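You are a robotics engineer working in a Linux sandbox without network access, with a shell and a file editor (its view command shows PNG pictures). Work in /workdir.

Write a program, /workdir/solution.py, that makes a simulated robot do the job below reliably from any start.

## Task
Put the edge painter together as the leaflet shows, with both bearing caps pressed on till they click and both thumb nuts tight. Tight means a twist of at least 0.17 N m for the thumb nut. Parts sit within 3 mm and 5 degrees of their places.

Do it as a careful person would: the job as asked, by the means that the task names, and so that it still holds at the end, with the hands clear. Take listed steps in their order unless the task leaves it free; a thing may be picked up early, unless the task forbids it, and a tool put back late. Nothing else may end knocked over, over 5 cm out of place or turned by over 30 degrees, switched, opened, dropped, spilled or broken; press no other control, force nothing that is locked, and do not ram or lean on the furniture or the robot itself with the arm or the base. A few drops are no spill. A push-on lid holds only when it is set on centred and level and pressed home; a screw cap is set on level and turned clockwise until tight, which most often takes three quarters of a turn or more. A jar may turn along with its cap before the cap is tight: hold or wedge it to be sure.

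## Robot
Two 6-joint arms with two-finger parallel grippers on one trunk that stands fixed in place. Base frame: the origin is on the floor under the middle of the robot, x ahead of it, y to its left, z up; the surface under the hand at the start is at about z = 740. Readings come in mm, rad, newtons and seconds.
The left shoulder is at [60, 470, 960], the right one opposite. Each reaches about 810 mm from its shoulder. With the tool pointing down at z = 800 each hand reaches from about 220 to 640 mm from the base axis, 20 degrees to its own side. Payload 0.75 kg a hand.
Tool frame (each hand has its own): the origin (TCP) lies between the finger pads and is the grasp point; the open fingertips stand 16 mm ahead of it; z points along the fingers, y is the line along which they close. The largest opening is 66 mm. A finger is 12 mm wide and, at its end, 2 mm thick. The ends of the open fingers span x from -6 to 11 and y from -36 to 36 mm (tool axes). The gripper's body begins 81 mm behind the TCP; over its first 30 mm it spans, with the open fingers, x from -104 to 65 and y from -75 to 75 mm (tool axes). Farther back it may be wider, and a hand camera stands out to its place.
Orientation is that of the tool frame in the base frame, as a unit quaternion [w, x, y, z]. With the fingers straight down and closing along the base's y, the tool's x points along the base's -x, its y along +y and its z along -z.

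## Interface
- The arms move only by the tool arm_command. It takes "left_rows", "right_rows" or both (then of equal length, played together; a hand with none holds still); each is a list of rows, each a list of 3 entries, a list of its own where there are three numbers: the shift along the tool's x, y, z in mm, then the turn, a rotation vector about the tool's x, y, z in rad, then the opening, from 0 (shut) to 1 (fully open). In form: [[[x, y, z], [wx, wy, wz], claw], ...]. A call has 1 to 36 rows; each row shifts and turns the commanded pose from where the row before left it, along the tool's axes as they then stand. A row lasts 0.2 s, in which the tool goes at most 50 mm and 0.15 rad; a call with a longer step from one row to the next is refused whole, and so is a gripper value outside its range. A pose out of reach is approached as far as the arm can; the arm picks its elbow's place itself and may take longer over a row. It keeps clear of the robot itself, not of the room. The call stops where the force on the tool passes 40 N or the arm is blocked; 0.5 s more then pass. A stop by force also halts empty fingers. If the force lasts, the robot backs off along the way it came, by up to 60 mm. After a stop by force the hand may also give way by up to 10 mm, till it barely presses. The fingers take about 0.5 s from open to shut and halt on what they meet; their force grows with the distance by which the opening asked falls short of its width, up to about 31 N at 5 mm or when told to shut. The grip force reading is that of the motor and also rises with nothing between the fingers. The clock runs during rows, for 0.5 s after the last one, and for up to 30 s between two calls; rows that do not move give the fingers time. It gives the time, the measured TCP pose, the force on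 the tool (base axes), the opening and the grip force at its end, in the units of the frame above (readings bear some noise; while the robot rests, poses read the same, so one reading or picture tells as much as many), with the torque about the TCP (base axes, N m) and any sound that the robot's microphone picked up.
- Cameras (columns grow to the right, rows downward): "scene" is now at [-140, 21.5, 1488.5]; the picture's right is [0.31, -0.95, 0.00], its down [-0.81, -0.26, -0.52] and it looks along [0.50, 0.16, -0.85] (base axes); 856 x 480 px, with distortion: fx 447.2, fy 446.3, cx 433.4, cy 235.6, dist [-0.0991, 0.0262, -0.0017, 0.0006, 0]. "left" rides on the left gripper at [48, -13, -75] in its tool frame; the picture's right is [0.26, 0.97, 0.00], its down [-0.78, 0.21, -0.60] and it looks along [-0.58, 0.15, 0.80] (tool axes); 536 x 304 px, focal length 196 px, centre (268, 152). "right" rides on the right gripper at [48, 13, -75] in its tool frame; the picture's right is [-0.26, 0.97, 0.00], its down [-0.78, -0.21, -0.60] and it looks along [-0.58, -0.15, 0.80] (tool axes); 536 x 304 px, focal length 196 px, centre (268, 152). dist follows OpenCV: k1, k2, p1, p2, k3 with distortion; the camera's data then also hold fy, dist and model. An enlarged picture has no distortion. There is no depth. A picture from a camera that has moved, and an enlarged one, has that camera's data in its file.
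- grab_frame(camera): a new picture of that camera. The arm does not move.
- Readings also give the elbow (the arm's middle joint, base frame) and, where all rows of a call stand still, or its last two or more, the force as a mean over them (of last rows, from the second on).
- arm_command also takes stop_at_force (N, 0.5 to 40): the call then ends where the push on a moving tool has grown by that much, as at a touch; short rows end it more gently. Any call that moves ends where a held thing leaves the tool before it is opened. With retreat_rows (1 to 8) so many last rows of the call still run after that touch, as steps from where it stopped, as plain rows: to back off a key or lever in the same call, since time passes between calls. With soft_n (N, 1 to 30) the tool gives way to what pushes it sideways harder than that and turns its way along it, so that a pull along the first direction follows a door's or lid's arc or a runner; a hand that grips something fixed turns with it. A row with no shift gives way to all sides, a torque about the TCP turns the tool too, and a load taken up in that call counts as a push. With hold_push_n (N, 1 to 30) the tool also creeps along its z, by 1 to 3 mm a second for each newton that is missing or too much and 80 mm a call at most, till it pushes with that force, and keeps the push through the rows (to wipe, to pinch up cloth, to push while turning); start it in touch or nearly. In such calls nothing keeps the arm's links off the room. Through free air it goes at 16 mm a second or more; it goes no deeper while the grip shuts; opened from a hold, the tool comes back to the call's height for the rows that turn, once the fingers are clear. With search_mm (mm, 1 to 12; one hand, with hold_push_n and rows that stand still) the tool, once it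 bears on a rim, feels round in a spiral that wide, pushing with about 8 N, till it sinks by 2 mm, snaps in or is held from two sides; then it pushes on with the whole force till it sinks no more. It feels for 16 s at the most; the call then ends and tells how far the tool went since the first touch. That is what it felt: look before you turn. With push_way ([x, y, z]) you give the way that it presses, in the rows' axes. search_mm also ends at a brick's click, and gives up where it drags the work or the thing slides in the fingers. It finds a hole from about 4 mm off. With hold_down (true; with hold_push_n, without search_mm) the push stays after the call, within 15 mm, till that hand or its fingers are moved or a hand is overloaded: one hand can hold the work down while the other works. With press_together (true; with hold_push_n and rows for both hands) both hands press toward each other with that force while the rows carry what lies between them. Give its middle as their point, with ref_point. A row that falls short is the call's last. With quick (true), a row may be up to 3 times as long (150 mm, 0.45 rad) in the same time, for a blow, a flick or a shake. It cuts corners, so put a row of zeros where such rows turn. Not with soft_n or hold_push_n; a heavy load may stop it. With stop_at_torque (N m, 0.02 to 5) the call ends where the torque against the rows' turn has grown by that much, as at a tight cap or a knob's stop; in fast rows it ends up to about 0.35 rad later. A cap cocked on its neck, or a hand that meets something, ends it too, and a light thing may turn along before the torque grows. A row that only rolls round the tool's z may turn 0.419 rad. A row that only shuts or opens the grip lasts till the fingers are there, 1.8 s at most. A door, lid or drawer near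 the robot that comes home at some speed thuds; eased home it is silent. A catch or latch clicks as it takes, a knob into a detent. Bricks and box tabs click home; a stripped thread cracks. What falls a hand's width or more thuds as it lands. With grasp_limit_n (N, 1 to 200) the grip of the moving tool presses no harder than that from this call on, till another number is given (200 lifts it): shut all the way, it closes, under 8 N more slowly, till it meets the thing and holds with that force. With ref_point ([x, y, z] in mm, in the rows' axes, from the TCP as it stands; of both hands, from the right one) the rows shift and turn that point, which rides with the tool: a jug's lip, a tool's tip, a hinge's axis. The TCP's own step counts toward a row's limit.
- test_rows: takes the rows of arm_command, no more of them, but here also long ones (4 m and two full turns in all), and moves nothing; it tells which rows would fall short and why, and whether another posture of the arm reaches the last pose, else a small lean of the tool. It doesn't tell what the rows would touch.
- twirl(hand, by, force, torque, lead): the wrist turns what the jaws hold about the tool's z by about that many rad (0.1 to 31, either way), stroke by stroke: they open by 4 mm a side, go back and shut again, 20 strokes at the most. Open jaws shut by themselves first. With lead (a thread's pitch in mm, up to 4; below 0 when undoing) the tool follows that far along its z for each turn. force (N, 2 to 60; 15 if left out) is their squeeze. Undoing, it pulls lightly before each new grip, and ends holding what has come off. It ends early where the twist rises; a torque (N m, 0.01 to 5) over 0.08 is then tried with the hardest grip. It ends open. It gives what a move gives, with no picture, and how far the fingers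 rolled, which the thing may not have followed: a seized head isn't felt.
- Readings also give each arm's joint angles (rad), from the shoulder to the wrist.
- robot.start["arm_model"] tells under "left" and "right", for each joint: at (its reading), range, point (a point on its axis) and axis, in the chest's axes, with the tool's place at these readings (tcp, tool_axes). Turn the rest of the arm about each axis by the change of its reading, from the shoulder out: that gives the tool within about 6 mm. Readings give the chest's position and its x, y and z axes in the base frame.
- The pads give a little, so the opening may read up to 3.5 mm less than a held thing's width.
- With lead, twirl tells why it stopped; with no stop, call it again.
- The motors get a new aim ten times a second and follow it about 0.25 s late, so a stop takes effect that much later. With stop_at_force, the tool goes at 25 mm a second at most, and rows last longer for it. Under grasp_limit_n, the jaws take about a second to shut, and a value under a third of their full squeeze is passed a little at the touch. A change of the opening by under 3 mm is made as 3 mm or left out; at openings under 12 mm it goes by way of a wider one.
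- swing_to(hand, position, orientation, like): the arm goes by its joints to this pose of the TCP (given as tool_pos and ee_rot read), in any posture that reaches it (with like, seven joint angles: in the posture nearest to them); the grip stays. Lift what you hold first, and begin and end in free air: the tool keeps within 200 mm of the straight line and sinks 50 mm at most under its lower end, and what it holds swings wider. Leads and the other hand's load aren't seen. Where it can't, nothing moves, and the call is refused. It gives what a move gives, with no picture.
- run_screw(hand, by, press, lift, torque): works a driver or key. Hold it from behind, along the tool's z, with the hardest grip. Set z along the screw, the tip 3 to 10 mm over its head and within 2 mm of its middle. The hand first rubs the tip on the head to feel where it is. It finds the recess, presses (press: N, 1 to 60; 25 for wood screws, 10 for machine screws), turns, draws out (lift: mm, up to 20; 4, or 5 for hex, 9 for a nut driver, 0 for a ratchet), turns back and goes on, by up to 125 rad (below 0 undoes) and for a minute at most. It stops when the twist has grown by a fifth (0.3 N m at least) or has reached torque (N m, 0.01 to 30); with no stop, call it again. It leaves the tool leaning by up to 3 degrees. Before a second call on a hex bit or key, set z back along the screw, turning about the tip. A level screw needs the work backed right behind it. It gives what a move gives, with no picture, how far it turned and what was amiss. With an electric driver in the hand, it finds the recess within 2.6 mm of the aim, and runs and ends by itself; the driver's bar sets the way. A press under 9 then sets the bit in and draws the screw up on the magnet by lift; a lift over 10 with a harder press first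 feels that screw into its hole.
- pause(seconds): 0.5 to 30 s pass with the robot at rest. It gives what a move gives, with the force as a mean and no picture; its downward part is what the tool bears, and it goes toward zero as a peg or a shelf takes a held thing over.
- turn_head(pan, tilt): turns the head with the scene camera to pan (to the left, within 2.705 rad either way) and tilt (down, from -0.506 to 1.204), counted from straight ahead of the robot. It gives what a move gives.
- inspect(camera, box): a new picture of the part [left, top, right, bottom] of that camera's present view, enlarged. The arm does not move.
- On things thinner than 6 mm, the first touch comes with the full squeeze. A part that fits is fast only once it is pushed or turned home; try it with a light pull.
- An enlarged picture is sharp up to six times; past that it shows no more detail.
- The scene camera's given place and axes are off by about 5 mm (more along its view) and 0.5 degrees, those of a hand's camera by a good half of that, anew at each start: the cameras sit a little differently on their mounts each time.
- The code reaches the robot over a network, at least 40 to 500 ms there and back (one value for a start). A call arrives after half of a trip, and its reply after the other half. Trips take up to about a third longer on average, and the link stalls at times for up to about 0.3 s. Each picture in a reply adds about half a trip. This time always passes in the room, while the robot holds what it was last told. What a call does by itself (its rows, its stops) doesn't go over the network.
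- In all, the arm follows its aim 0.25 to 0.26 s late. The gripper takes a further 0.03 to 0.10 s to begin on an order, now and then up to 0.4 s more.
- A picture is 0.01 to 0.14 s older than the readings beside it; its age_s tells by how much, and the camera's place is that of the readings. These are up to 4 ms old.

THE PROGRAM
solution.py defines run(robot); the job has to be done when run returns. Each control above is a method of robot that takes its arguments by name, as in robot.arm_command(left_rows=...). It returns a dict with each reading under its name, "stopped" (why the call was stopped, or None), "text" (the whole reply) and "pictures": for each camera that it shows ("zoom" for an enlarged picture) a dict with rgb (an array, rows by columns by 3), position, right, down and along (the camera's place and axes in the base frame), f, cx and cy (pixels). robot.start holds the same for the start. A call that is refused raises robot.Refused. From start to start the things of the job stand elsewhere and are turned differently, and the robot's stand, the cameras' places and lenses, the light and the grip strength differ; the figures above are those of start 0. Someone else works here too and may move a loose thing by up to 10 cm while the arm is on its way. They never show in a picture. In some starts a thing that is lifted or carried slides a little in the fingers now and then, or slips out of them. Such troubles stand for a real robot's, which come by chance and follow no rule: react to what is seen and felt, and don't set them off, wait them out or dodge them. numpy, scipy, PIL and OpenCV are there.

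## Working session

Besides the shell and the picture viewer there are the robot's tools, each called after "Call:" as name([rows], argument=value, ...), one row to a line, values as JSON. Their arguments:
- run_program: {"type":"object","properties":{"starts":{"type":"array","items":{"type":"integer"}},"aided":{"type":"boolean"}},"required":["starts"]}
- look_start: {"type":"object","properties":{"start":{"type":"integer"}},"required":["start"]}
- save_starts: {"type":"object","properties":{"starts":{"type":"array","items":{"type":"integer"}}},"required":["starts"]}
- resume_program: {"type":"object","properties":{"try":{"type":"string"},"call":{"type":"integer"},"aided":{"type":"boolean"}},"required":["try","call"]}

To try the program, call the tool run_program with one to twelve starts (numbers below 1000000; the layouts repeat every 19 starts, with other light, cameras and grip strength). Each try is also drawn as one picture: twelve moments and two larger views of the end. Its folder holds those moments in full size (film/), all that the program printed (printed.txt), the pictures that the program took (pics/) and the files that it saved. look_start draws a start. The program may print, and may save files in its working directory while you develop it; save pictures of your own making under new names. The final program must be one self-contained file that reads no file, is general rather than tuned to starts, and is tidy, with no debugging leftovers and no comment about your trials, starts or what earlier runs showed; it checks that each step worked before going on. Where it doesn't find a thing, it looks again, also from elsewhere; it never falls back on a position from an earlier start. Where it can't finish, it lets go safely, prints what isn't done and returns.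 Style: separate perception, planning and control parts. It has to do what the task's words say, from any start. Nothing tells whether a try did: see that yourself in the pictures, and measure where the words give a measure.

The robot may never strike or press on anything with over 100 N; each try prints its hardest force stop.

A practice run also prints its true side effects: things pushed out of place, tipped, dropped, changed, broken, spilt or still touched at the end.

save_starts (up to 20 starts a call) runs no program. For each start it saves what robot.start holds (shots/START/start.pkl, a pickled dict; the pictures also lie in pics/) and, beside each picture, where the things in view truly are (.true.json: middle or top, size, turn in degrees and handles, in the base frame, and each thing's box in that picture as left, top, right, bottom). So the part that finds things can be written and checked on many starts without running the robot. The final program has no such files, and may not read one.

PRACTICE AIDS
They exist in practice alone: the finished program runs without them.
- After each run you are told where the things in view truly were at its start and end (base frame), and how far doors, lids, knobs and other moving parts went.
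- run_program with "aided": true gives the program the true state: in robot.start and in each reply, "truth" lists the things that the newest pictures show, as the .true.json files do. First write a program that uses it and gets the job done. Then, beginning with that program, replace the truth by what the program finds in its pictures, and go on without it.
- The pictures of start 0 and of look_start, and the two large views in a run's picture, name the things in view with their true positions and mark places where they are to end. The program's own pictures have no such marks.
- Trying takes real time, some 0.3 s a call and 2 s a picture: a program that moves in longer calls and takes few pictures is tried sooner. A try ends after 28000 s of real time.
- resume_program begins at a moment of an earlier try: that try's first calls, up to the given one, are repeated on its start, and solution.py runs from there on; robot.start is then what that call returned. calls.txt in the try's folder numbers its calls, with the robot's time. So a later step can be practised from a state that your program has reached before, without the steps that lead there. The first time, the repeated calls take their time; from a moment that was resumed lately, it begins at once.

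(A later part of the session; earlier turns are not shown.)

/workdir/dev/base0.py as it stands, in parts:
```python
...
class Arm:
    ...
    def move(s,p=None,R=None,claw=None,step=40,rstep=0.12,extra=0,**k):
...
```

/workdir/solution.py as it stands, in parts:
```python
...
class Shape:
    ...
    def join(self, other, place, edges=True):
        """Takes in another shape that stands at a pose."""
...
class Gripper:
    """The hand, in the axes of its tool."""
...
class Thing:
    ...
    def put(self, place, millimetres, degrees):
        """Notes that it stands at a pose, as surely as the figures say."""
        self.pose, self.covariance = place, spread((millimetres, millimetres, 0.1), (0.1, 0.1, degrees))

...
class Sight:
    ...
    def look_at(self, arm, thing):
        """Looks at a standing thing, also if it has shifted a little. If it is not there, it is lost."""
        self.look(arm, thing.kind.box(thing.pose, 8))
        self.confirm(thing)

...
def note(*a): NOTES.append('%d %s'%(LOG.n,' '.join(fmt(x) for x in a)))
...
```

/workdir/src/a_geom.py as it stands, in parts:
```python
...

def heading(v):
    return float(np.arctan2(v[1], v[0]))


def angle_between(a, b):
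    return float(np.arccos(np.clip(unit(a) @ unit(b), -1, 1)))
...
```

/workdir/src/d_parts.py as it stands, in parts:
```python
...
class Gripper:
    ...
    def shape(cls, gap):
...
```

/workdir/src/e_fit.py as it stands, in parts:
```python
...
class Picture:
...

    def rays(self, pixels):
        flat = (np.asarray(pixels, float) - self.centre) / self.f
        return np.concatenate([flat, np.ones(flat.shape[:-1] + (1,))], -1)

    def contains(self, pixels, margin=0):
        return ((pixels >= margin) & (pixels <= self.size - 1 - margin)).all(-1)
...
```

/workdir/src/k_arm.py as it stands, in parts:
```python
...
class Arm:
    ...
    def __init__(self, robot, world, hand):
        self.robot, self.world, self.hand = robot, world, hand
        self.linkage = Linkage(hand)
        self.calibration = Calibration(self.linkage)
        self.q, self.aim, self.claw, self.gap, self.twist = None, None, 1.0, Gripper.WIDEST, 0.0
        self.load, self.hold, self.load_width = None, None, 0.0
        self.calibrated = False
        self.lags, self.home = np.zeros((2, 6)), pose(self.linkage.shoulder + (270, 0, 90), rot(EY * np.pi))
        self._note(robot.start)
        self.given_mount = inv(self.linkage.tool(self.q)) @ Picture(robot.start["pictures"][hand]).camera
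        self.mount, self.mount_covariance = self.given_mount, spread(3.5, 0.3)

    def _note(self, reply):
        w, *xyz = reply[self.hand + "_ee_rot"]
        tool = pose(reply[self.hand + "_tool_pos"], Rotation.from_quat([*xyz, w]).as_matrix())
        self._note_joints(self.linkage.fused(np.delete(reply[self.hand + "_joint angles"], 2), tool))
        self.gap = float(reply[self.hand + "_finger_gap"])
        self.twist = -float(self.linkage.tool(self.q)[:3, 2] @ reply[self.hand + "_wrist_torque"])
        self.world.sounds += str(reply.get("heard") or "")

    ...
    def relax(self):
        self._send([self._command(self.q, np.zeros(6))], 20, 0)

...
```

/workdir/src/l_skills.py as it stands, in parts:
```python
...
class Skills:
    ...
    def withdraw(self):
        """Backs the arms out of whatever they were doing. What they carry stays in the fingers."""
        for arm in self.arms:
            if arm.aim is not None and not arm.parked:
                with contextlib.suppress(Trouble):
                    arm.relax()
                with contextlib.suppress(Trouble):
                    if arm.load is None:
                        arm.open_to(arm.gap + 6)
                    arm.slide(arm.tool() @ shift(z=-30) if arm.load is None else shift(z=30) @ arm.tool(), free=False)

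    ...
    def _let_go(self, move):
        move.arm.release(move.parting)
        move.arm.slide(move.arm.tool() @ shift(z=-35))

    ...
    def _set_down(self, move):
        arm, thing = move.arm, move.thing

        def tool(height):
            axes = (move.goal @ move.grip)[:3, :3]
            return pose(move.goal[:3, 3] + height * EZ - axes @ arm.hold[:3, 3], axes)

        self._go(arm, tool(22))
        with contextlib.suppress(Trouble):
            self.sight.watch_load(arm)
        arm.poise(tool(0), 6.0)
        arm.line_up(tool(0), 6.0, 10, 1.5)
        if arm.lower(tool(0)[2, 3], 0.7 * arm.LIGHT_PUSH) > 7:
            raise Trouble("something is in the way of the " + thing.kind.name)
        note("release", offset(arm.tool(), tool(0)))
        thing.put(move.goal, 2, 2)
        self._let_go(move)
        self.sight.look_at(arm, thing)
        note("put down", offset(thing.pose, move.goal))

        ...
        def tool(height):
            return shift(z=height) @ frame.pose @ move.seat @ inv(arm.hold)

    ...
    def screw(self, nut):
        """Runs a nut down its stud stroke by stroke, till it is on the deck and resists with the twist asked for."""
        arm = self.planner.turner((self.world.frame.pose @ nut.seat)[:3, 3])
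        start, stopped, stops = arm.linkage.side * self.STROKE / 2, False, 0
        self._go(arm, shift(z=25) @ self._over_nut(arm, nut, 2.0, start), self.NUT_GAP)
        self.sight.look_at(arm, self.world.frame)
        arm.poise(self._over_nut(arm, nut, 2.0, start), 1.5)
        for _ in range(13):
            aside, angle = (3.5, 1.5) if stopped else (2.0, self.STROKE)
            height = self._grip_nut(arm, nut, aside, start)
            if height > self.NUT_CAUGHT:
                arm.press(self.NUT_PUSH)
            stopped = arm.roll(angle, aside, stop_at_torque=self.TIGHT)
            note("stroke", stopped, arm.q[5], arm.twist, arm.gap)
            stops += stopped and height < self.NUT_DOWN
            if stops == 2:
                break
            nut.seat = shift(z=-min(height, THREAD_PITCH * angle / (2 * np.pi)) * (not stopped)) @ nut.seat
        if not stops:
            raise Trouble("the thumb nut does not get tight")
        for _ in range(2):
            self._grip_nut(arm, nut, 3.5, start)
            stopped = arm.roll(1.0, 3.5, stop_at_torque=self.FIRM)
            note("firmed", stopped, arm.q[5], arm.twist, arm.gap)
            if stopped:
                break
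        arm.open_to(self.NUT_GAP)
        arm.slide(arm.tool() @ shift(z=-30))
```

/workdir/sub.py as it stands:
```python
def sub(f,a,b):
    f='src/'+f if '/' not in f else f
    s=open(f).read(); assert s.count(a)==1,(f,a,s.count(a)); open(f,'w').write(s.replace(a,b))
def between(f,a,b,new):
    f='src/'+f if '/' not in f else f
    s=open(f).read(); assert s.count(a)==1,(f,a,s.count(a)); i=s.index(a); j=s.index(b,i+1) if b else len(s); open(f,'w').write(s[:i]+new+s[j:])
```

```bash
cd /workdir && cat src/g_find.py src/h_sight.py
```

```text
class Finder:
    """Searches one picture for loose things: first for their colours, then for their edges."""
    STEP, SURE = 2.0, 0.6
    LEDGES = (12, 15, 53)  # heights of the frame's foot, the trough's floor and the deck, on which a dropped thing may lie
    AREA = grid((-230, -380), (230, 350), STEP)

    def __init__(self, picture, camera, world, hiders):
        self.picture, self.camera, self.world, self.mat = picture, camera, world, world.mat
        self.hiders = [Body(b.shape, b.pose, shown=False) for b in hiders]
        self.view = inv(camera.pose @ picture.drift)
        bare = apply(self.mat, grid((-180, -220), (160, 220), 10).reshape(-1, 3))
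        bare = bare[self._in_view(bare)]
        grey = np.median(self._at(picture.rgb, bare) if len(bare) > 20 else picture.rgb.reshape(-1, 3), 0)
        red, green, blue = np.moveaxis(np.log((cv2.GaussianBlur(picture.rgb, (0, 0), 0.8) + 6) / (grey + 6)), -1, 0)
        self.colours = np.dstack([(red + green + blue) / 3, red - green, green - blue])

    def _at(self, image, points):
        pixels = self.picture.project(apply(self.view, points))
        return self.picture.sample(image, pixels if points.ndim > 2 else pixels[None]).reshape(points.shape[:-1] + image.shape[2:])

    def _in_view(self, points):
        seen = apply(self.view, points)
        visible = (seen[:, 2] > 25) & self.picture.contains(self.picture.project(seen))
        for body in self.hiders + [self.camera] * (self.camera.shape is not None):
            keep = np.flatnonzero(visible)
            visible[keep] = ~body.shape.hides(apply(inv(body.pose), points[keep]), inv(self.view @ body.pose)[:3, 3])
        return visible

    def _likeness(self, kind):
        """How well each pixel has the kind's colour, but for those of seated parts of the same colour."""
        misses = [(((self.colours - middle) / tolerance) ** 4).sum(2) for middle, tolerance in kind.colour.reshape(-1, 2, 3)]
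        likeness, frame = np.exp(-0.7 * np.min(misses, 0)).astype(np.float32), self.world.frame
        for thing in self.world.things:
            if thing.seat is not None and frame.pose is not None and np.array_equal(thing.kind.colour, kind.colour):
                skin = apply(self.view @ frame.pose @ thing.seat, thing.kind.shape.skin)
                if skin[:, 2].min() > 25:
                    cv2.fillConvexPoly(likeness, cv2.convexHull(self.picture.project(skin).astype(np.int32)), 0.0)
        return likeness

    def _at_workplace(self, points):
        """Whether points lie clear of the leaflets and of the neighbours' work."""
        x, y, _ = np.moveaxis(apply(inv(self.mat), points), -1, 0)
        return (x < 215) & (y < 304) & (y > -350)

    def seeds(self, kind, level, frame):
        """The points of the table, or of the frame at a level above it, at which the kind's footprint best covers its colour."""
        height = min(apply(kind.rests[0], kind.shape.skin)[:, 2].mean(), 12)
        points = apply(self.mat, self.AREA + (level + height) * EZ)
        plan = self._at(self._likeness(kind), points)
        coloured = plan > 0.2
        coloured[coloured] = self._in_view(points[coloured])
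        plan, heat = plan * coloured, np.zeros_like(plan)
        half = self.STEP * int(kind.radius / self.STEP + 8)
        cells = grid((-half, -half), (half, half), self.STEP)
        for yaw in kind.headings(kind.rests[0])[::2]:
            back = inv(turn(EZ, yaw) @ kind.rests[0])
            inside = kind.shape.hides(apply(back, cells.reshape(-1, 3)), apply(back, 1e5 * EZ)).reshape(cells.shape[:2]).astype(np.float32)
            rim = cv2.dilate(inside, np.ones((11, 11))) - cv2.dilate(inside, np.ones((5, 5)))
            heat = np.maximum(heat, cv2.filter2D(plan, -1, inside / inside.sum() - rim / rim.sum()))
        heat *= (np.abs(apply(inv(frame), points)[..., :2]) < FRAME_FOOT).all(-1) if level else self._at_workplace(points)
        seeds, least = [], max(0.12, 0.25 * heat.max())
        while len(seeds) < 5 and heat.max() > least:
            row, column = np.unravel_index(heat.argmax(), heat.shape)
            seeds.append(points[row, column] - height * EZ)
            cv2.circle(heat, (int(column), int(row)), int(kind.radius / self.STEP) + 1, 0.0, -1)
        return seeds

    def _guesses(self, kind, rest, seed):
        """The two poses near the seed in which the edges of a thing in this rest agree best with the picture."""
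        span = 6 + 0.25 * kind.radius
        steps = np.linspace(-span, span, 2 * int(span / 2.2) + 1)
        shifts = np.array([shift(x, y) for x in steps for y in steps])
        reach = int(np.clip(2.2 * self.picture.f / apply(self.view, seed)[2], 2, 10))
        stride = 1 + len(kind.shape.samples) // 250
        middle = (apply(rest, kind.shape.skin).max(0) + apply(rest, kind.shape.skin).min(0)) * (0.5, 0.5, 0)
        options = []
        for yaw in kind.headings(rest):
            place = pose(seed, rot(EZ * yaw)) @ pose(-middle) @ rest
            trace = Traces(self.picture, self.camera, [Body(kind.shape, place)] + self.hiders, 0, stride)
            if len(trace.body) > 10:
                scores = self.picture.agreement(self.view @ shifts @ place, trace.points, trace.direction, trace.weight, reach)
                options.append((scores.max(), shifts[scores.argmax()] @ place))
        return [place for _, place in sorted(options, key=lambda option: -option[0])[:2]]

    def _overlap(self, body, likeness):
        """How well the body's silhouette and the patch of its colour cover each other, from 0 to 1."""
        eye, skin = inv(self.view)[:3, 3], apply(body.pose, body.shape.skin)
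        level = skin[:, 2].min() + 0.5
        shadow = eye + (skin - eye) * (eye[2] - level) / np.maximum(eye[2] - skin[:, 2:], 20)
        low, high = shadow.min(0)[:2] - 5, shadow.max(0)[:2] + 5
        points = grid(low, high, (high - low).max() / 45).reshape(-1, 3) + level * EZ
        points = points[self._in_view(points)]
        if len(points) < 50:
            return 0.0
        covered, colour = body.shape.hides(apply(inv(body.pose), points), apply(inv(body.pose), eye)), self._at(likeness, points)
        return (covered * colour).sum() / (np.maximum(covered, colour).sum() + 1e-6)

    def fits(self, kind, seed):
        """Bodies fitted near the seed in each of the kind's rests, with scores for their edges."""
        for rank, rest in enumerate(kind.rests):
            for guess in self._guesses(kind, rest, seed):
                body = Body(kind.shape, guess, spread((4, 4, 0.1), (0.1, 0.1, 8)))
                fit([self.picture], self.camera, [body] + self.hiders, (3.0, 1.8, 1.1))
                if self._at_workplace(body.pose[:3, 3]) and all(
                        body.shape.clearance(other.shape, inv(body.pose) @ other.pose) > -2 for other in self.hiders):
                    yield body, body.support * body.count / (body.count + 4) - 0.04 * (rank > 0)

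    def take(self, kind, shunned=(), frame=None):
        """Finds one thing of the kind, away from the shunned points, and gives its pose. From then on it hides others.

        Given the frame's pose, it is also sought on the frame.
        """
        likeness, best, best_score = self._likeness(kind), None, self.SURE
        for seed in (seed for level in (0, *self.LEDGES * (frame is not None)) for seed in self.seeds(kind, level, frame)):
            if all(norm(seed[:2] - point[:2]) > 15 for point in shunned):
                for body, score in self.fits(kind, seed):
                    score += 0.5 * (self._overlap(body, likeness) - 0.6)
                    note("   guess", kind.name, 0, apply(inv(self.mat), body.pose[:3, 3]), body.support, body.count, score)
                    if score > best_score:
                        best, best_score = body, score
            if best_score > 0.8:
                break
        if best:
            self.hiders.append(Body(best.shape, best.pose, shown=False))
            return best.pose


def find_mat(picture):
    """The pose of this workplace's mat in a picture of the scene camera, roughly."""
    places = np.array([pose((x, y, World.TABLE), rot(EZ * yaw * DEG))
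                       for x in range(320, 600, 6) for y in range(-220, 260, 6) for yaw in range(-8, 9, 2)])
    samples = MAT_OUTLINE.samples[::3]
    return places[picture.agreement(inv(picture.camera) @ places, samples[:, :3], samples[:, 3:6], samples[:, 13], 3).argmax()]


def zoom_box(picture, points, most):
    """A box of the picture's own proportions round points that are given in the camera's axes."""
    pixels = picture.project(points).clip(0, picture.size)
    low, high = pixels.min(0), pixels.max(0)
    size = picture.size * np.clip(((high - low) / picture.size).max(), 1 / most, 0.6)
    corner = ((low + high - size) / 2).clip(0, picture.size - size)
    return [int(v) for v in (*corner, *(corner + size))]


class Sight:
    """Takes pictures and keeps the world up to date. Each look through a hand's camera also corrects that arm's calibration."""
    FOUND, GOOD, SURE, CLEAR = 0.45, 0.6, 0.64, 0.75

    def __init__(self, robot, world):
        self.robot, self.world = robot, world
        self.scene_camera = None
        self.pictures, self.camera, self.bodies = None, None, None

    def _whole(self, camera):
        return Picture(self.robot.grab_frame(camera=camera)["pictures"][camera])

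    def _enlarged(self, camera, whole, points):
        zoom = Picture(self.robot.inspect(camera=camera, box=zoom_box(whole, points, 4))["pictures"]["zoom"])
        zoom.drift = inv(whole.camera) @ zoom.camera
        return zoom

    def _find_mat(self, whole, plate):
        """Finds the mat, and with it the scene camera's true pose."""
        camera = Body(None, whole.camera, spread((5, 5, 7), 0.5, whole.camera))
        loose = spread((12, 12, 0.1), (0.05, 0.05, 1.5))
        outline = Body(MAT_OUTLINE, find_mat(whole), loose)
        fit([whole], camera, [outline, plate], (4.0, 2.5, 1.5))
        zoom = self._enlarged("scene", whole, apply(inv(camera.pose) @ outline.pose, corners((-200, -370, 0), (200, 330, 30))))
        fits = [(Body(None, camera.pose, spread((5, 5, 7), 0.5, whole.camera)), Body(MAT, outline.pose @ shift(x), loose)) for x in range(-16, 25, 8)]
        for camera, mat in fits:
            camera.prior = whole.camera
            fit([whole, zoom], camera, [mat, plate], (3.0, 1.8, 1.1))
        camera, mat = max(fits, key=lambda pair: pair[1].support)
        note("mat", mat.pose[:2, 3], mat.support)
        if mat.support < 0.55:
            raise Trouble("the mat is not to be seen")
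        self.world.mat, self.scene_camera = mat.pose, camera.pose
        return zoom

    def survey(self):
        """Looks over the workplace with the scene camera: checks the things that are known, and seeks the lost ones."""
        world, whole, plate = self.world, self._whole("scene"), Body(PLATE, np.eye(4), shown=False)
        if world.mat is None:
            zoom = self._find_mat(whole, plate)
        else:
            zoom = self._enlarged("scene", whole, apply(inv(self.scene_camera) @ world.mat, corners((-200, -370, 0), (200, 330, 30))))
        standing = world.standing()
        camera = Body(None, self.scene_camera, spread(1, 0.1))
        bodies = [Body(shape, thing.pose, thing.covariance + spread((1, 1, 0), (0, 0, 1))) for thing, shape in standing]
        fit([zoom], camera, [Body(MAT, world.mat), plate] + bodies, (3.0, 1.8, 1.1))
        for (thing, _), body in zip(standing, bodies):
            if body.count >= 25 and body.support < 0.5:
                note("survey misses", thing.kind.name, body.support, body.count)
                thing.lose()
        self._seek(zoom, Body(None, camera.pose), [plate], True)

    def _seek(self, picture, camera, hiders, wary):
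        """Seeks the lost things in a picture; if wary, not where a closer look has found nothing."""
        world = self.world
        lost = world.lost()
        if not lost:
            return
        finder = Finder(picture, camera, world, hiders + [Body(shape, thing.pose) for thing, shape in world.standing()])
        for thing in lost:
            if thing is world.cradle and world.roller in lost:
                place = finder.take(FULL_CRADLE)
                if place is not None:
                    thing.put(place, 2, 3)
                    world.roller.put(place @ IN_CRADLE, 2, 3)
            if thing is world.frame:
                self._seek_frame(finder)
            elif thing.pose is None:
                place = finder.take(thing.kind, thing.empty_places if wary else (), world.frame.pose if thing.failures else None)
                if place is not None:
                    thing.put(thing.likeliest(place), 2, 4)
            thing.examined = thing.pose is not None and thing.kind is not CAP and thing.pose[2, 2] > 0.9
            note("found", thing.kind.name, thing.pose is not None and thing.pose[:3, 3], thing.pose is not None and thing.pose[2, :3])

    def _seek_frame(self, finder):
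        """Seeks the frame with all that is seated on it."""
        frame = self.world.frame
        colours = [thing.kind.colour for thing in self.world.things if thing is frame or thing.seat is not None]
        headings = FRAME.twins[:1] if len(colours) > 1 else FRAME.twins
        place = finder.take(Kind(FRAME.name, self.world.assembly(), colours, FRAME.rests, twins=headings))
        if place is not None:
            frame.put(frame.likeliest(place), 2, 4)

    def seek_nearby(self):
        """Seeks the lost things in the last look."""
        for picture in self.pictures[::-1]:
            self._seek(picture, Body(self.camera.shape, self.camera.pose), [], False)

    def _shoot(self, arm, focus):
        """A whole picture and an enlarged one of the focus, points in the tool's axes."""
        whole = self._whole(arm.hand)
        arm.note_camera(whole.camera)
        return [whole, self._enlarged(arm.hand, whole, apply(inv(arm.mount), focus))]

    def find_mount(self, arm):
        """Refines the camera's place on the hand from the edges of the fingers."""
        pictures = self._shoot(arm, corners((-5, -arm.gap / 2 - 6, -5), (12, arm.gap / 2 + 6, 20)))
        camera, fingers = Body(None, arm.mount, arm.mount_covariance), Body(Shape(1.5), np.eye(4))
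        fingers.shape.samples = Gripper.shape(arm.gap).samples
        wide_fit(pictures, camera, [fingers], camera, 1000)
        note("mount", arm.hand, fingers.support, offset(camera.pose, arm.given_mount))
        if fingers.support > self.FOUND:
            arm.mount, arm.mount_covariance = camera.pose, camera.covariance

    @staticmethod
    def _hand(arm, loaded):
        hand = Shape(1).join(Gripper.shape(arm.gap), inv(arm.mount), False)
        return hand.join(arm.load.kind.shape, inv(arm.mount) @ arm.hold, False) if loaded else hand

    def look(self, arm, focus, unsure=None):
        """Looks at the focus, points in the room, and tells each standing thing whether it was seen.

        A seated thing that is unsure has no say in where the frame stands.
        """
        world, pictures = self.world, self._shoot(arm, apply(inv(arm.tool()), focus))
        standing, hand, fits = world.standing(unsure), self._hand(arm, arm.load is not None), []
        for doubt in (0, 1, 4):
            arm.calibration.doubt(doubt)
            camera = Body(hand, *arm.calibration.camera(arm.q, arm.mount))
            things = {thing: Body(shape, thing.pose, thing.covariance) for thing, shape in standing}
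            if unsure:
                things[unsure] = Body(unsure.kind.shape, world.frame.pose @ unsure.seat, shown=False)
            bodies = [Body(MAT, world.mat), *things.values()]
            if doubt or np.trace(camera.covariance[:3, :3]) > 3.0 ** 2:
                wide_fit(pictures, camera, bodies, camera)
            else:
                fit(pictures[:1], camera, bodies, (4.0, 2.5, 1.6))
                fit(pictures, camera, bodies, (3.0, 1.8, 1.1))
            leap = norm(offset(camera.pose, camera.prior)[:3]) * (doubt > 0 and arm.calibrated)
            fits.append((max(camera.support, bodies[0].support * (bodies[0].count > 120)) - 0.008 * leap, camera, things))
            if fits[-1][0] > self.GOOD:
                break
        quality, camera, self.bodies = max(fits, key=lambda option: option[0])
        self.pictures, self.camera = pictures, camera
        if quality < self.FOUND or camera.count < 60:
            raise Trouble("the %s camera's view makes no sense" % arm.hand)
        arm.calibration.learn(arm.q, arm.mount, camera)
        for thing, body in self.bodies.items():
            self._adopt(thing, body)

    def _adopt(self, thing, body):
        thing.seen = body.count >= 20 and body.support > self.FOUND
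        if thing.seen:
            thing.pose, thing.covariance = body.pose, body.covariance + spread((0.2, 0.2, 0.03), (0.03, 0.03, 0.15))

    def _others(self, thing):
        return [Body(body.shape, body.pose, shown=False) for other, body in self.bodies.items() if other is not thing]

    def _measure(self, thing, body, camera, wider, widest):
        """Fits a body to the last look, first finely and then with wider spreads. A wider fit has to be clearly better."""
        pictures, others = self.pictures[::-1], self._others(thing)
        near, far = Body(body.shape, body.pose, wider), Body(body.shape, body.pose, widest)
        fit(pictures, camera, [body] + others, (1.5, 1.1))
        fit(pictures, camera, [near] + others, (3.0, 1.8, 1.1))
        best = near if near.support > body.support + 0.05 else body
        if best.support < self.SURE:
            wide_fit(pictures, camera, [far] + others, far, 4000)
        note("   measured", body.support, near.support, far.support)
        return far if far.support > max(best.support + 0.08, self.SURE) else best

    def look_at(self, arm, thing):
        """Looks at a standing thing, also if it has shifted a little. If it is not there, it is lost."""
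        self.look(arm, thing.kind.box(thing.pose, 8))
        self.confirm(thing)

    def confirm(self, thing):
        """Makes sure that the last look showed a standing thing, and seeks it nearby if its edges were not clear."""
        body = self.bodies[thing]
        if body.support < self.CLEAR:
            other = self._measure(thing, Body(body.shape, body.prior, np.linalg.inv(body.information)), Body(self.camera.shape, self.camera.pose),
                                  spread((2, 2, 0.1), (0.1, 0.1, 4)), spread((7, 7, 0.1), (0.1, 0.1, 10)))
            if other.support > body.support + 0.04:
                note("sought", thing.kind.name, offset(other.pose, body.pose), body.support, other.support, other.count)
                body = self.bodies[thing] = other
                self._adopt(thing, body)
        if body.support < 0.5 or not thing.seen:
            thing.miss()
            raise Trouble("the %s is not where it was" % thing.kind.name)

    def watch_load(self, arm, lifted=True):
        """Looks at the thing in the hand and at what is round it, and measures how it is held."""
        thing = arm.load
        self.look(arm, thing.kind.box(arm.tool() @ arm.hold, 12))
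        tool = self.camera.pose @ inv(arm.mount)
        spreads = ([spread(0.15, 0.4), spread((1.0, 0.4, 1.0), (1.0, 2.0, 1.0), tool), spread((4, 1, 4), (3, 8, 3), tool)] if lifted else
                   [spread((1, 1, 0.12), 0.7), spread((1.5, 1.5, 0.2), 1.0), spread((3, 3, 1.5), 2.5)])
        body = Body(thing.kind.shape, tool @ arm.hold, spreads[0])
        body = self._measure(thing, body, Body(self._hand(arm, False), self.camera.pose), *spreads[1:])
        note("hold", thing.kind.name, offset(inv(tool) @ body.pose, arm.hold), body.support, body.count)
        if body.support < self.FOUND:
            raise Trouble("it is not to be seen how the %s is held" % thing.kind.name)
        arm.hold = inv(tool) @ body.pose

    def seat_error(self, arm, thing):
        """Looks at a thing that should be on its seat. Gives its measured pose on the frame, or None if it isn't seen."""
        frame = self.world.frame
        self.look(arm, thing.kind.box(frame.pose @ thing.seat, 10), thing)
        self.confirm(frame)
        body = Body(thing.kind.shape, frame.pose @ thing.seat, spread(0.8, 1.5))
        body = self._measure(thing, body, Body(self.camera.shape, self.camera.pose), spread(1.5, 2.5), spread(5, 10))
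        note("seated", thing.kind.name, offset(inv(frame.pose) @ body.pose, thing.seat), body.support, body.count)
        return inv(frame.pose) @ body.pose if body.support > 0.55 and body.count >= 20 else None

    def rest_of(self, arm, thing):
        """Looks closely at a thing to tell on which side it lies."""
        self.look(arm, thing.kind.box(thing.pose, 14))
        finder = Finder(self.pictures[1], Body(self.camera.shape, self.camera.pose), self.world, self._others(thing))
        foot = np.r_[thing.pose[:2, 3], apply(thing.pose, thing.kind.shape.skin)[:, 2].min()]
        body, score = max(finder.fits(thing.kind, foot), key=lambda pair: pair[1], default=(None, 0))
        note("rest", thing.kind.name, score, body and body.pose[2, :3])
        if score > 0.55:
            body.pose = thing.likeliest(body.pose)
            self._adopt(thing, body)
            self.bodies[thing] = body
        self.confirm(thing)

    def hole_shade(self, place):
        """How bright the holes of a cap at this pose are against their face in the last look; None if that is not in view."""
        zoom = self.pictures[1]
        view = inv(self.camera.pose @ zoom.drift) @ place
        if -unit(inv(view)[:3, 3])[2] < 0.35:
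            return None
        patch = grid((-1.2, -1.2), (1.2, 1.2), 0.4).reshape(-1, 3)
        light = [zoom.sample(zoom.rgb, zoom.project(apply(view, patch + (x, 0, -6)))[None]).mean() + 3 for x in (-9, 9, -3, 3)]
        note("holes", np.array(light), -unit(inv(view)[:3, 3])[2], max(light[:2]) / min(light[2:]))
        return max(light[:2]) / min(light[2:])
```

```bash
cd /workdir && cat src/j_plan.py
```

```text
# ======================================================================== planning

class Move:
    """One transfer of a thing: which arm takes it with which of its grips, and its goal, a pose on the table or a seat.

    A thing that is hard to reach is taken askew, so that the closing fingers turn it a little on the table.
    """

    def __init__(self, thing, arm, grip, goal, seat=None, skew=0.0):
        self.thing, self.arm, self.goal, self.seat, self.skew = thing, arm, goal, seat, skew
        self.grip, self.width = thing.kind.grips[grip], thing.kind.widths[grip]
        self.wide = min(self.width + 12 + 25 * abs(skew), Gripper.WIDEST)
        self.parting = min(self.width + 5, Gripper.WIDEST)

    def taking(self, place):
        """The pose of the tool that takes the thing from a place."""
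        return skewed(place, self.skew) @ self.grip


def skewed(place, angle):
    return nudged(place, np.r_[np.zeros(5), angle])


def strain(q):
    """How badly postures suit fine work: a stretched elbow, a straight wrist, joints near their ends."""
    return (((1.2 - q[..., 2]) / 0.3).clip(0) ** 2 + ((0.7 - q[..., 4]) / 0.3).clip(0) ** 2 + ((q[..., 4] - 1.9) / 0.2).clip(0) ** 2
            + ((np.abs(q[..., 3]) - 0.7) / 0.5).clip(0) ** 2 + ((np.abs(q[..., 5]) - 2.5) / 0.4).clip(0) ** 2)


def frame_gap(places, points):
    """How far the nearest of the points keeps from the frame's foot at each of its poses."""
    local = apply(np.linalg.inv(places), points)[..., :2]
    return np.linalg.norm((np.abs(local) - FRAME_FOOT).clip(0), axis=-1).min(-1)


def upright(arm, point, roll):
    """The pose of the tool at a point, pointing straight down, in which its last joint reads roll."""
    tool = pose(point, OVERTURNED[:3, :3])
    return tool @ turn(EZ, arm.linkage.side * (np.nan_to_num(arm.calibration.joints(tool)[5]) - roll))


class Planner:
    """Chooses arms, grips, resting places and views."""
    TRANSFER, STEEPEST, SKEWS = 6.0, 53 * DEG, np.array([-16, -8, 8, 16, 0]) * DEG
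    PROBES = np.vstack([corners((-104, -75, -120), (65, 75, -81)), corners((-24, -50, -53), (25, 50, -37))])

    def __init__(self, world, arms):
        self.world, self.arms = world, arms
        self.random = np.random.default_rng(0)

    def _costs(self, kind, places):
        """The cost of holding a thing at each place with each arm and grip; infinite where that can't be."""
        tools = np.asarray(places)[:, None] @ kind.grips
        lean = np.arccos((-tools[..., 2, 2]).clip(-1, 1))
        possible = (lean < self.STEEPEST) & (np.abs(tools[..., 2, 1]) < 0.2)
        possible[possible] = self.world.room(apply(tools[possible], self.PROBES)).min(1) > 4
        costs = np.full((len(places), len(self.arms), len(kind.grips)), np.inf)
        for k, arm in enumerate(self.arms):
            q = arm.calibration.rough_joints(tools[possible])
            raised = arm.calibration.rough_joints(shift(z=50) @ tools[possible])
            good = arm.linkage.allows(q, 0.025) & arm.linkage.allows(raised)
            costs[:, k][possible] = np.where(good, strain(q) + (lean[possible] / (22 * DEG)) ** 2, np.inf)
        return costs + kind.dislikes

    def _has_room(self, move, place, taking, standing):
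        """Whether the open hand can come to the thing at a place to take it, or else leave it there."""
        hand = Gripper.shape(move.wide if taking else move.parting)
        least = 2.0 if move.seat is None else 2.5 if move.thing.kind is DECK else 0.5
        for back in (0, 20, 45):
            tool = (move.taking(place) if taking else place @ move.grip) @ shift(z=-back)
            if (self.world.room(apply(tool, hand.skin)).min() < 0.8 or self.world.clearance(hand, tool, standing) < least
                    or hand.clearance(move.thing.kind.shape, inv(tool) @ place) < 0.5 + abs(move.skew) * 3):
                return False
        return True

    def _widened(self, move, standing):
        """The move, with fingers that part as far at its goal as there is room for."""
        for extra in (14, 11, 8, 5):
            move.parting = min(move.width + extra, Gripper.WIDEST)
            if self._has_room(move, move.goal, False, standing):
                break
        return move

    def _stages(self, thing, path):
        """Poses on the own mat in which the thing may be put down, off the path that the frame is to take."""
        spots = apply(self.world.mat, grid((-175, -210), (125, 210), 20).reshape(-1, 3))
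        spots = spots[spots[:, 0] > 240 + thing.kind.radius / 2]
        outlines = np.vstack([apply(other.pose, shape.skin[::3])[:, :2] for other, shape in self.world.standing(thing)])
        gaps = np.linalg.norm(spots[:, None, :2] - outlines, axis=2).min(1)
        gaps = np.minimum(gaps, [frame_gap(path, spot[None]).min() - 10 for spot in spots]) - thing.kind.radius
        spots = spots[gaps > np.clip(np.sort(gaps)[-25], 8, 35)]
        return [pose(spot, rot(EZ * yaw)) @ rest for spot in self.random.permutation(spots)[:40] for rest in thing.kind.stages
                for yaw in np.arange(8) * np.pi / 4]

    def _cheapest_chain(self, costs, goals, direct):
        """The holds, each (place, arm, grip), that lead from one of the last places, by way of the middle ones, to one of
        the first few, the goals. Unless direct, only the way to the best of the middle ones."""
        first = len(costs) - len(self.SKEWS)
        worth = np.r_[np.zeros(goals), np.full(len(costs) - goals, np.inf)]
        for _ in range(3):
            worth[goals:first] = (costs[goals:first] + (costs + worth[:, None, None]).min(0)).min((1, 2)) + self.TRANSFER
        if not direct:
            worth[:goals], worth[goals:first] = np.inf, np.minimum(worth[goals:first], 100)
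        onward, places, chain = costs + worth[:, None, None], np.arange(first, len(costs)), []
        while places[0] >= goals and len(chain) < (8 if direct else 2):
            total = costs[places] + onward.min(0)
            if np.isinf(total.min()):
                return None
            k, arm, grip = np.unravel_index(total.argmin(), total.shape)
            chain += [(places[k], arm, grip), (onward[:, arm, grip].argmin(), arm, grip)]
            places = [chain[-1][0]]
        return chain

    def next_move(self, thing, direct=True, path=None):
        """The first transfer of the cheapest chain that brings a thing to its seat. Unless direct, it ends on the table.

        The hand keeps as far from the leaflets as it can.
        """
        for line in World.LEAFLET_LINES:
            self.world.leaflet_line = line
            move = self._first_move(thing, direct, path)
            if move:
                return move
        self.world.leaflet_line = World.LEAFLET_LINES[0]
        raise Trouble("there is no way to move the " + thing.kind.name)

    def _first_move(self, thing, direct, path):
        kind, standing = thing.kind, self.world.standing(thing)
        path = self.world.frame.pose[None] if path is None else path
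        seats = self.world.open_seats(kind)
        places = [*(path[-1] @ seats), *self._stages(thing, path)]
        first, checked = len(places), set()
        skews = np.r_[np.zeros(first), self.SKEWS]
        costs = self._costs(kind, places + [skewed(thing.pose, skew) for skew in self.SKEWS])
        places += [thing.pose] * len(self.SKEWS)
        costs[:len(seats)] = costs[:len(seats)] * (3 + costs[:len(seats)]) + kind.misfits
        costs[len(seats):first] += 10 * (kind is ROLLER)
        costs[first:-1] += np.inf if kind is ROLLER else 5 + 20 * np.abs(skews[first:-1, None, None])
        costs[first:] += self.random.uniform(0, 2 * min(thing.failures, 3) + 1e-3, costs[first:].shape)
        for k, arm in enumerate(self.arms):
            if arm.load is thing:
                misses = np.abs(arm.hold @ kind.grips - np.eye(4))[:, :3] @ (30, 30, 30, 1)
                grip = (misses.sum(1) + np.abs(kind.widths - arm.load_width)).argmin()
                costs[first:] = np.inf
                costs[-1, k, grip] = 0
                checked.add((len(places) - 1, grip, True))
        for _ in range(600):
            chain = self._cheapest_chain(costs, len(seats), direct)
            if chain is None:
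                return None
            moves = [Move(thing, self.arms[arm], grip, places[at], seats[at] if at < len(seats) else None, skews[at]) for at, arm, grip in chain]
            for (at, _, grip), move, taking in zip(chain, moves, itertools.cycle((True, False))):
                if (at, grip, taking) not in checked and not self._has_room(move, move.goal, taking, standing):
                    costs[at, :, grip] = np.inf
                    break
                checked.add((at, grip, taking))
            else:
                moves[0].goal, moves[0].seat = moves[1].goal, moves[1].seat
                return self._widened(moves[0], standing)

    def _building_prices(self, sites):
        """How hard it is to put the remaining parts on the frame at each site."""
        prices = np.zeros(len(sites))
        for thing in self.world.things:
            if thing.kind in SEATS and not thing.done:
                seats, options = apply(sites, np.array(SEATS[thing.kind])[:, :3, 3]), []
                for arm in self.arms:
                    q = arm.calibration.rough_joints(poses(seats + 10 * EZ, np.broadcast_to(OVERTURNED[:3, :3], seats.shape + (3,))))
                    stretch = ((np.linalg.norm((seats - arm.linkage.shoulder)[..., :2], axis=-1) - 535) / 25).clip(0) ** 2
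                    if thing.kind in (NUT, CAP):
                        stretch = np.where(q[..., 2] > 0.7, 2 * stretch, np.inf)
                    far = thing.loose and norm((thing.pose[:3, 3] - arm.linkage.shoulder)[:2]) > 620
                    options.append(stretch + far * (25 if thing.kind is ROLLER else self.TRANSFER / 2))
                prices += np.min(options, 0).mean(1)
        return prices

    def drag(self):
        """The move that drags the frame to the best site to build on, its path, and the things that must first be taken
        out of its way. There is no move if it may stay."""
        world, frame = self.world, self.world.frame
        steps = np.array(list(itertools.product(range(-195, 196, 15), range(-195, 196, 15), range(-60, 61, 12))))
        parts = steps[:, None] * np.linspace(0, 1, 13)[:, None]
        turns = Rotation.from_rotvec(parts.reshape(-1, 3)[:, 2:] * DEG * EZ).as_matrix().reshape(parts.shape + (3,))
        paths, moving = poses(frame.pose[:3, 3] + parts * (1, 1, 0), turns @ frame.pose[:3, :3]), steps.any(1)
        feet = apply(paths[:, -1], corners((-80, -42, 0), (80, 42, 0)))
        inside = (np.abs(apply(inv(world.mat), feet)[..., :2] - (-17, 0)) < (168, 255)).all((1, 2)) & (feet[..., 0].min(1) > 230)
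        prices = self._building_prices(paths[:, -1]) + moving * (8 + np.hypot(steps[:, 0], steps[:, 1]) / 30 + np.abs(steps[:, 2]) / 15)
        kept = np.isfinite(prices) & (inside | ~moving)
        paths, prices, moving, blocks = paths[kept], prices[kept], moving[kept], {}
        for thing, shape in world.standing(frame):
            outline = apply(thing.pose, shape.skin)
            outline = outline[ConvexHull(outline[:, :2]).vertices]
            gaps = frame_gap(paths, np.linspace(outline, np.roll(outline, 1, 0), 3).reshape(-1, 3))
            blocks[thing] = moving & (gaps.min(1) < np.minimum(14, gaps[:, 0] - 0.5))
            removal = np.inf if thing.kind in (CRADLE, ROLLER) else self.TRANSFER + 2 * thing.failures
            prices += np.where(blocks[thing], removal, np.minimum(((35 - gaps[:, -1]) / 12).clip(0) ** 2, 5))
        for site in np.argsort(prices)[:300]:
            if np.isinf(prices[site]):
                break
            if not moving[site]:
                return None, None, []
            in_way = [thing for thing, blocked in blocks.items() if blocked[site]]
            standing = [pair for pair in world.standing(frame) if pair[0] not in in_way]
            costs = self._costs(FRAME, paths[site, ::6]).max(0)
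            for arm, grip in zip(*np.unravel_index(np.argsort(costs, None)[:min(np.isfinite(costs).sum(), 4)], costs.shape)):
                move = Move(frame, self.arms[arm], grip, paths[site, -1])
                if all(self._has_room(move, place, True, standing) for place in paths[site, ::6]):
                    return self._widened(move, standing), paths[site], in_way
        raise Trouble("the frame can't be brought within reach")

    def presser(self, seat):
        """The arm that can best press on a cap at this seat, and the tool's pose on the frame with its fingertips on the cap."""
        outward, options = np.sign(seat[1, 3]) * EY, []
        for arm, way in itertools.product(self.arms, (-outward, outward)):
            axes = np.column_stack([way, np.cross(-EZ, way), -EZ])
            grip = pose(seat[:3, 3] + 6 * EZ + 0.7 * outward - axes @ Gripper.TIP, axes)
            q = arm.calibration.joints(self.world.frame.pose @ grip)
            if arm.linkage.allows(q):
                options.append((strain(q) + (way @ outward > 0) * (0.3 + 9 * self.world.deck.done) + 0.2 * arm.parked, arm, grip))
        if not options:
            raise Trouble("no hand can press on the bearing cap")
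        return min(options, key=lambda option: option[0])[1:]

    def turner(self, point):
        """The arm that can best turn a nut at this point."""
        strains = [strain(arm.calibration.joints(upright(arm, point, 0.0))) for arm in self.arms]
        return self.arms[np.nan_to_num(strains, nan=np.inf).argmin()]

    def _views(self, arm, targets, distance, lean):
        """Poses above all things in which the arm's camera looks at the targets from this far, and their strains."""
        count = len(targets)
        axes = (Rotation.from_rotvec(self.random.normal(0, lean * DEG, (count, 3)) * (1, 1, 0))
                * Rotation.from_rotvec(self.random.uniform(-np.pi, np.pi, (count, 1)) * EZ)).as_matrix() @ OVERTURNED[:3, :3]
        tools = poses(targets - (axes @ apply(arm.mount, np.reshape(distance, (-1, 1)) * EZ)[..., None])[..., 0], axes)
        q, skin = arm.calibration.rough_joints(tools), apply(tools, Gripper.shape(Gripper.WIDEST).skin[::3])
        good = arm.linkage.allows(q, 0.15) & (skin[..., 2].min(1) > World.ABOVE_ALL - 8) & (self.world.room(skin).min(1) > 30)
        return tools[good], strain(q[good])

    def calibration_view(self, arm, first):
        """A good view of the mat in which the arm's calibration is least sure of itself. The first is high and upright."""
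        targets = apply(self.world.mat, self.random.uniform((-110, -180, 0), (50, 180, 0), (1500, 3)))
        tools, strains = self._views(arm, targets, *((355, 4) if first else (255, 18)))
        steep = (tools @ arm.mount)[:, 2, 2] < -0.7
        tools = tools[np.argsort(np.maximum(strains, 1) + 9 * ~steep, kind="stable")[:25]]
        return max(tools, key=lambda tool: np.trace(arm.calibration.camera(arm.calibration.rough_joints(tool), arm.mount)[1][:3, :3]))

    def view(self, thing, point, distance, facing=EZ):
        """The arm and pose for a clear look at a point of a thing from about the side to which it is facing, and its cost."""
        options = []
        for arm in (arm for arm in self.arms if arm.load is None):
            tools, strains = self._views(arm, np.tile(point, (600, 1)), distance * self.random.uniform(1, 1.2, (600, 1)), 16)
            eyes = (tools @ arm.mount)[:, :3, 3]
            costs = strains + 20 * (0.75 - unit(eyes - point) @ facing).clip(0) + 3 * (eyes[:, 2] - point[2] < 0.6 * distance) + 0.5 * arm.parked
            for other, shape in self.world.standing(thing):
                costs += 6 * shape.hides(apply(inv(other.pose), eyes), apply(inv(other.pose), point))
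            options += [(arm, tool, cost) for tool, cost in zip(tools, costs)]
        return min(options, key=lambda option: option[2], default=(None, None, np.inf))
```

```bash
cd /workdir && cp -r src old/src_before_final && python3 - <<'EOF'
from sub import *
sub('l_skills.py','''        thing.put(move.goal, 2, 2)
        self._let_go(move)
        self.sight.look_at(arm, thing)''','''        arm.relax()
        thing.put(move.goal, 2, 2)
        self._let_go(move)
        self.sight.look_at(arm, thing)''')
sub('l_skills.py','note("stroke", stopped, arm.q[5], arm.twist, arm.gap)','note("stroke", stopped, arm.q[5], arm.gap)')
sub('l_skills.py','note("firmed", stopped, arm.q[5], arm.twist, arm.gap)','note("firmed", stopped, arm.q[5], arm.gap)')
sub('k_arm.py','self.q, self.aim, self.claw, self.gap, self.twist = None, None, 1.0, Gripper.WIDEST, 0.0','self.q, self.aim, self.claw, self.gap = None, None, 1.0, Gripper.WIDEST')
sub('k_arm.py','''        self.twist = -float(self.linkage.tool(self.q)[:3, 2] @ reply[self.hand + "_wrist_torque"])
''','')
EOF
cat > final.sh <<'EOF'
#!/bin/bash
python3 - <<'PY'
import glob,re
s=''.join(open(f).read() for f in sorted(glob.glob('/workdir/src/[a-z]_*.py')))
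s=re.sub(r'(?m)^\s*?note\(.*\n','',s) if False else ''.join(l for l in s.splitlines(True) if not l.lstrip().startswith('note('))
s=re.sub(r'\n+(# =====)',r'\n\n\n\1',s)
s=re.sub(r'\n{4,}','\n\n\n',s)
s=re.sub(r'(?m)(?<=[^\n])\n+(class |def )',lambda m:'\n\n\n'+m.group(1),s)
s=re.sub(r'(?m)^(# =====.*)\n\n\n',r'\1\n\n',s)
open('/workdir/solution.py','w').write(s)
PY
python3 -m py_compile solution.py && cp solution.py old/final_$(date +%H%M).py
EOF
chmod +x final.sh && ./final.sh && cat > lint.py <<'EOF'
import ast,re,collections,builtins
src=open('solution.py').read();tree=ast.parse(src)
loads=collections.Counter();stores=collections.defaultdict(list)
for n in ast.walk(tree):
    if isinstance(n,ast.Name):
        if isinstance(n.ctx,ast.Load): loads[n.id]+=1
        else: stores[n.id].append(n.lineno)
    elif isinstance(n,ast.Attribute):
        if isinstance(n.ctx,ast.Load): loads[n.attr]+=1
        else: stores[n.attr].append(n.lineno)
    elif isinstance(n,(ast.FunctionDef,ast.ClassDef)): stores[n.name].append(n.lineno)
    elif isinstance(n,ast.arg): stores[n.arg].append(n.lineno)
    elif isinstance(n,ast.alias): stores[(n.asname or n.name).split('.')[0]].append(0)
    elif isinstance(n,ast.ExceptHandler) and n.name: stores[n.name].append(n.lineno)
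print('never read:',{k:v for k,v in stores.items() if not loads[k] and not k.startswith('__') and k!='_'})
print('undefined:',{n.id for n in ast.walk(tree) if isinstance(n,ast.Name) and n.id not in stores and not hasattr(builtins,n.id)})
for f in ast.walk(tree):
    if isinstance(f,ast.FunctionDef):
        names=[n for n in ast.walk(f) if isinstance(n,ast.Name)]
        un={n.id for n in names if not isinstance(n.ctx,ast.Load)}|{a.arg for a in f.args.args}
        un-={n.id for n in names if isinstance(n.ctx,ast.Load)}|{'_','self','cls'}
        if un: print(f.name,f.lineno,un)
print('lines',src.count('\n'),'longest',max(map(len,src.splitlines())),'over 140:',sum(len(l)>140 for l in src.splitlines()))
print([ (i+1,l.strip()) for i,l in enumerate(src.splitlines()) if re.search(r'truth|open\(|pickle|imwrite|print\(',l)])
EOF
python3 lint.py; grep -n "# ====" solution.py
```

```text
never read: {'heading': [85], 'run': [2216], 'rays': [578], 'misfit': [470]}
undefined: set()
lines 2224 longest 150 over 140: 6
[(2129, 'print("Trouble:", trouble)'), (2221, 'print("Giving up:", trouble)'), (2224, 'print("Not done: " + ", ".join(missing) if missing else "The edge painter is put together.")')]
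15:# ======================================================================== geometry
165:# ======================================================================== models
553:# ======================================================================== perception: fitting models to pictures
786:# ======================================================================== perception: what is where
1304:# ======================================================================== planning
1563:# ======================================================================== control: one arm
1820:# ======================================================================== control: skills
2104:# ======================================================================== the job
```

```bash
cd /workdir && python3 - <<'EOF'
from sub import *
sub('a_geom.py','''def heading(v):
    return float(np.arctan2(v[1], v[0]))


''','')
sub('e_fit.py','''    def rays(self, pixels):
        flat = (np.asarray(pixels, float) - self.centre) / self.f
        return np.concatenate([flat, np.ones(flat.shape[:-1] + (1,))], -1)

''','')
EOF
grep -n "heading(\|\.rays(" dev/truth.py dev/harness.py; ./final.sh; python3 lint.py; awk 'length>135 {print FILENAME": "FNR": "$0}' src/*.py
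```

```text
never read: {'run': [2208], 'misfit': [466]}
undefined: set()
lines 2216 longest 150 over 140: 6
[(2121, 'print("Trouble:", trouble)'), (2213, 'print("Giving up:", trouble)'), (2216, 'print("Not done: " + ", ".join(missing) if missing else "The edge painter is put together.")')]
src/d_parts.py: 189:         self.widths, self.dislikes, self.misfits = (np.array([getattr(pinch, name) for _, pinch in pairs]) for name in ("width", "dislike", "misfit"))
src/f_world.py: 48:         self.frame, self.cradle, self.roller, self.deck, self.trough, self.wiper = map(Thing, (FRAME, CRADLE, ROLLER, DECK, TROUGH, WIPER))
src/f_world.py: 65:         return np.array([carrier @ seat @ twin @ spin for seat in SEATS[kind] if all(norm(seat[:2, 3] - other[:2]) > 5 for other in taken)
src/g_calib.py: 15:         self.covariance = np.diag(np.r_[np.array([0.8, 0.8, 0.8, 2.5, 2.5, 2.5, 0.001, 0.08, 0.15, 0.5, 0.5, 0.001]) * DEG, np.zeros(18)] ** 2)
src/g_find.py: 59:             inside = kind.shape.hides(apply(back, cells.reshape(-1, 3)), apply(back, 1e5 * EZ)).reshape(cells.shape[:2]).astype(np.float32)
src/h_sight.py: 36:         fits = [(Body(None, camera.pose, spread((5, 5, 7), 0.5, whole.camera)), Body(MAT, outline.pose @ shift(x), loose)) for x in range(-16, 25, 8)]
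src/h_sight.py: 181:             other = self._measure(thing, Body(body.shape, body.prior, np.linalg.inv(body.information)), Body(self.camera.shape, self.camera.pose),
src/h_sight.py: 196:         spreads = ([spread(0.15, 0.4), spread((1.0, 0.4, 1.0), (1.0, 2.0, 1.0), tool), spread((4, 1, 4), (3, 8, 3), tool)] if lifted else
src/j_plan.py: 153:             moves = [Move(thing, self.arms[arm], grip, places[at], seats[at] if at < len(seats) else None, skews[at]) for at, arm, grip in chain]
src/j_plan.py: 189:         prices = self._building_prices(paths[:, -1]) + moving * (8 + np.hypot(steps[:, 0], steps[:, 1]) / 30 + np.abs(steps[:, 2]) / 15)
src/j_plan.py: 255:             costs = strains + 20 * (0.75 - unit(eyes - point) @ facing).clip(0) + 3 * (eyes[:, 2] - point[2] < 0.6 * distance) + 0.5 * arm.parked
```

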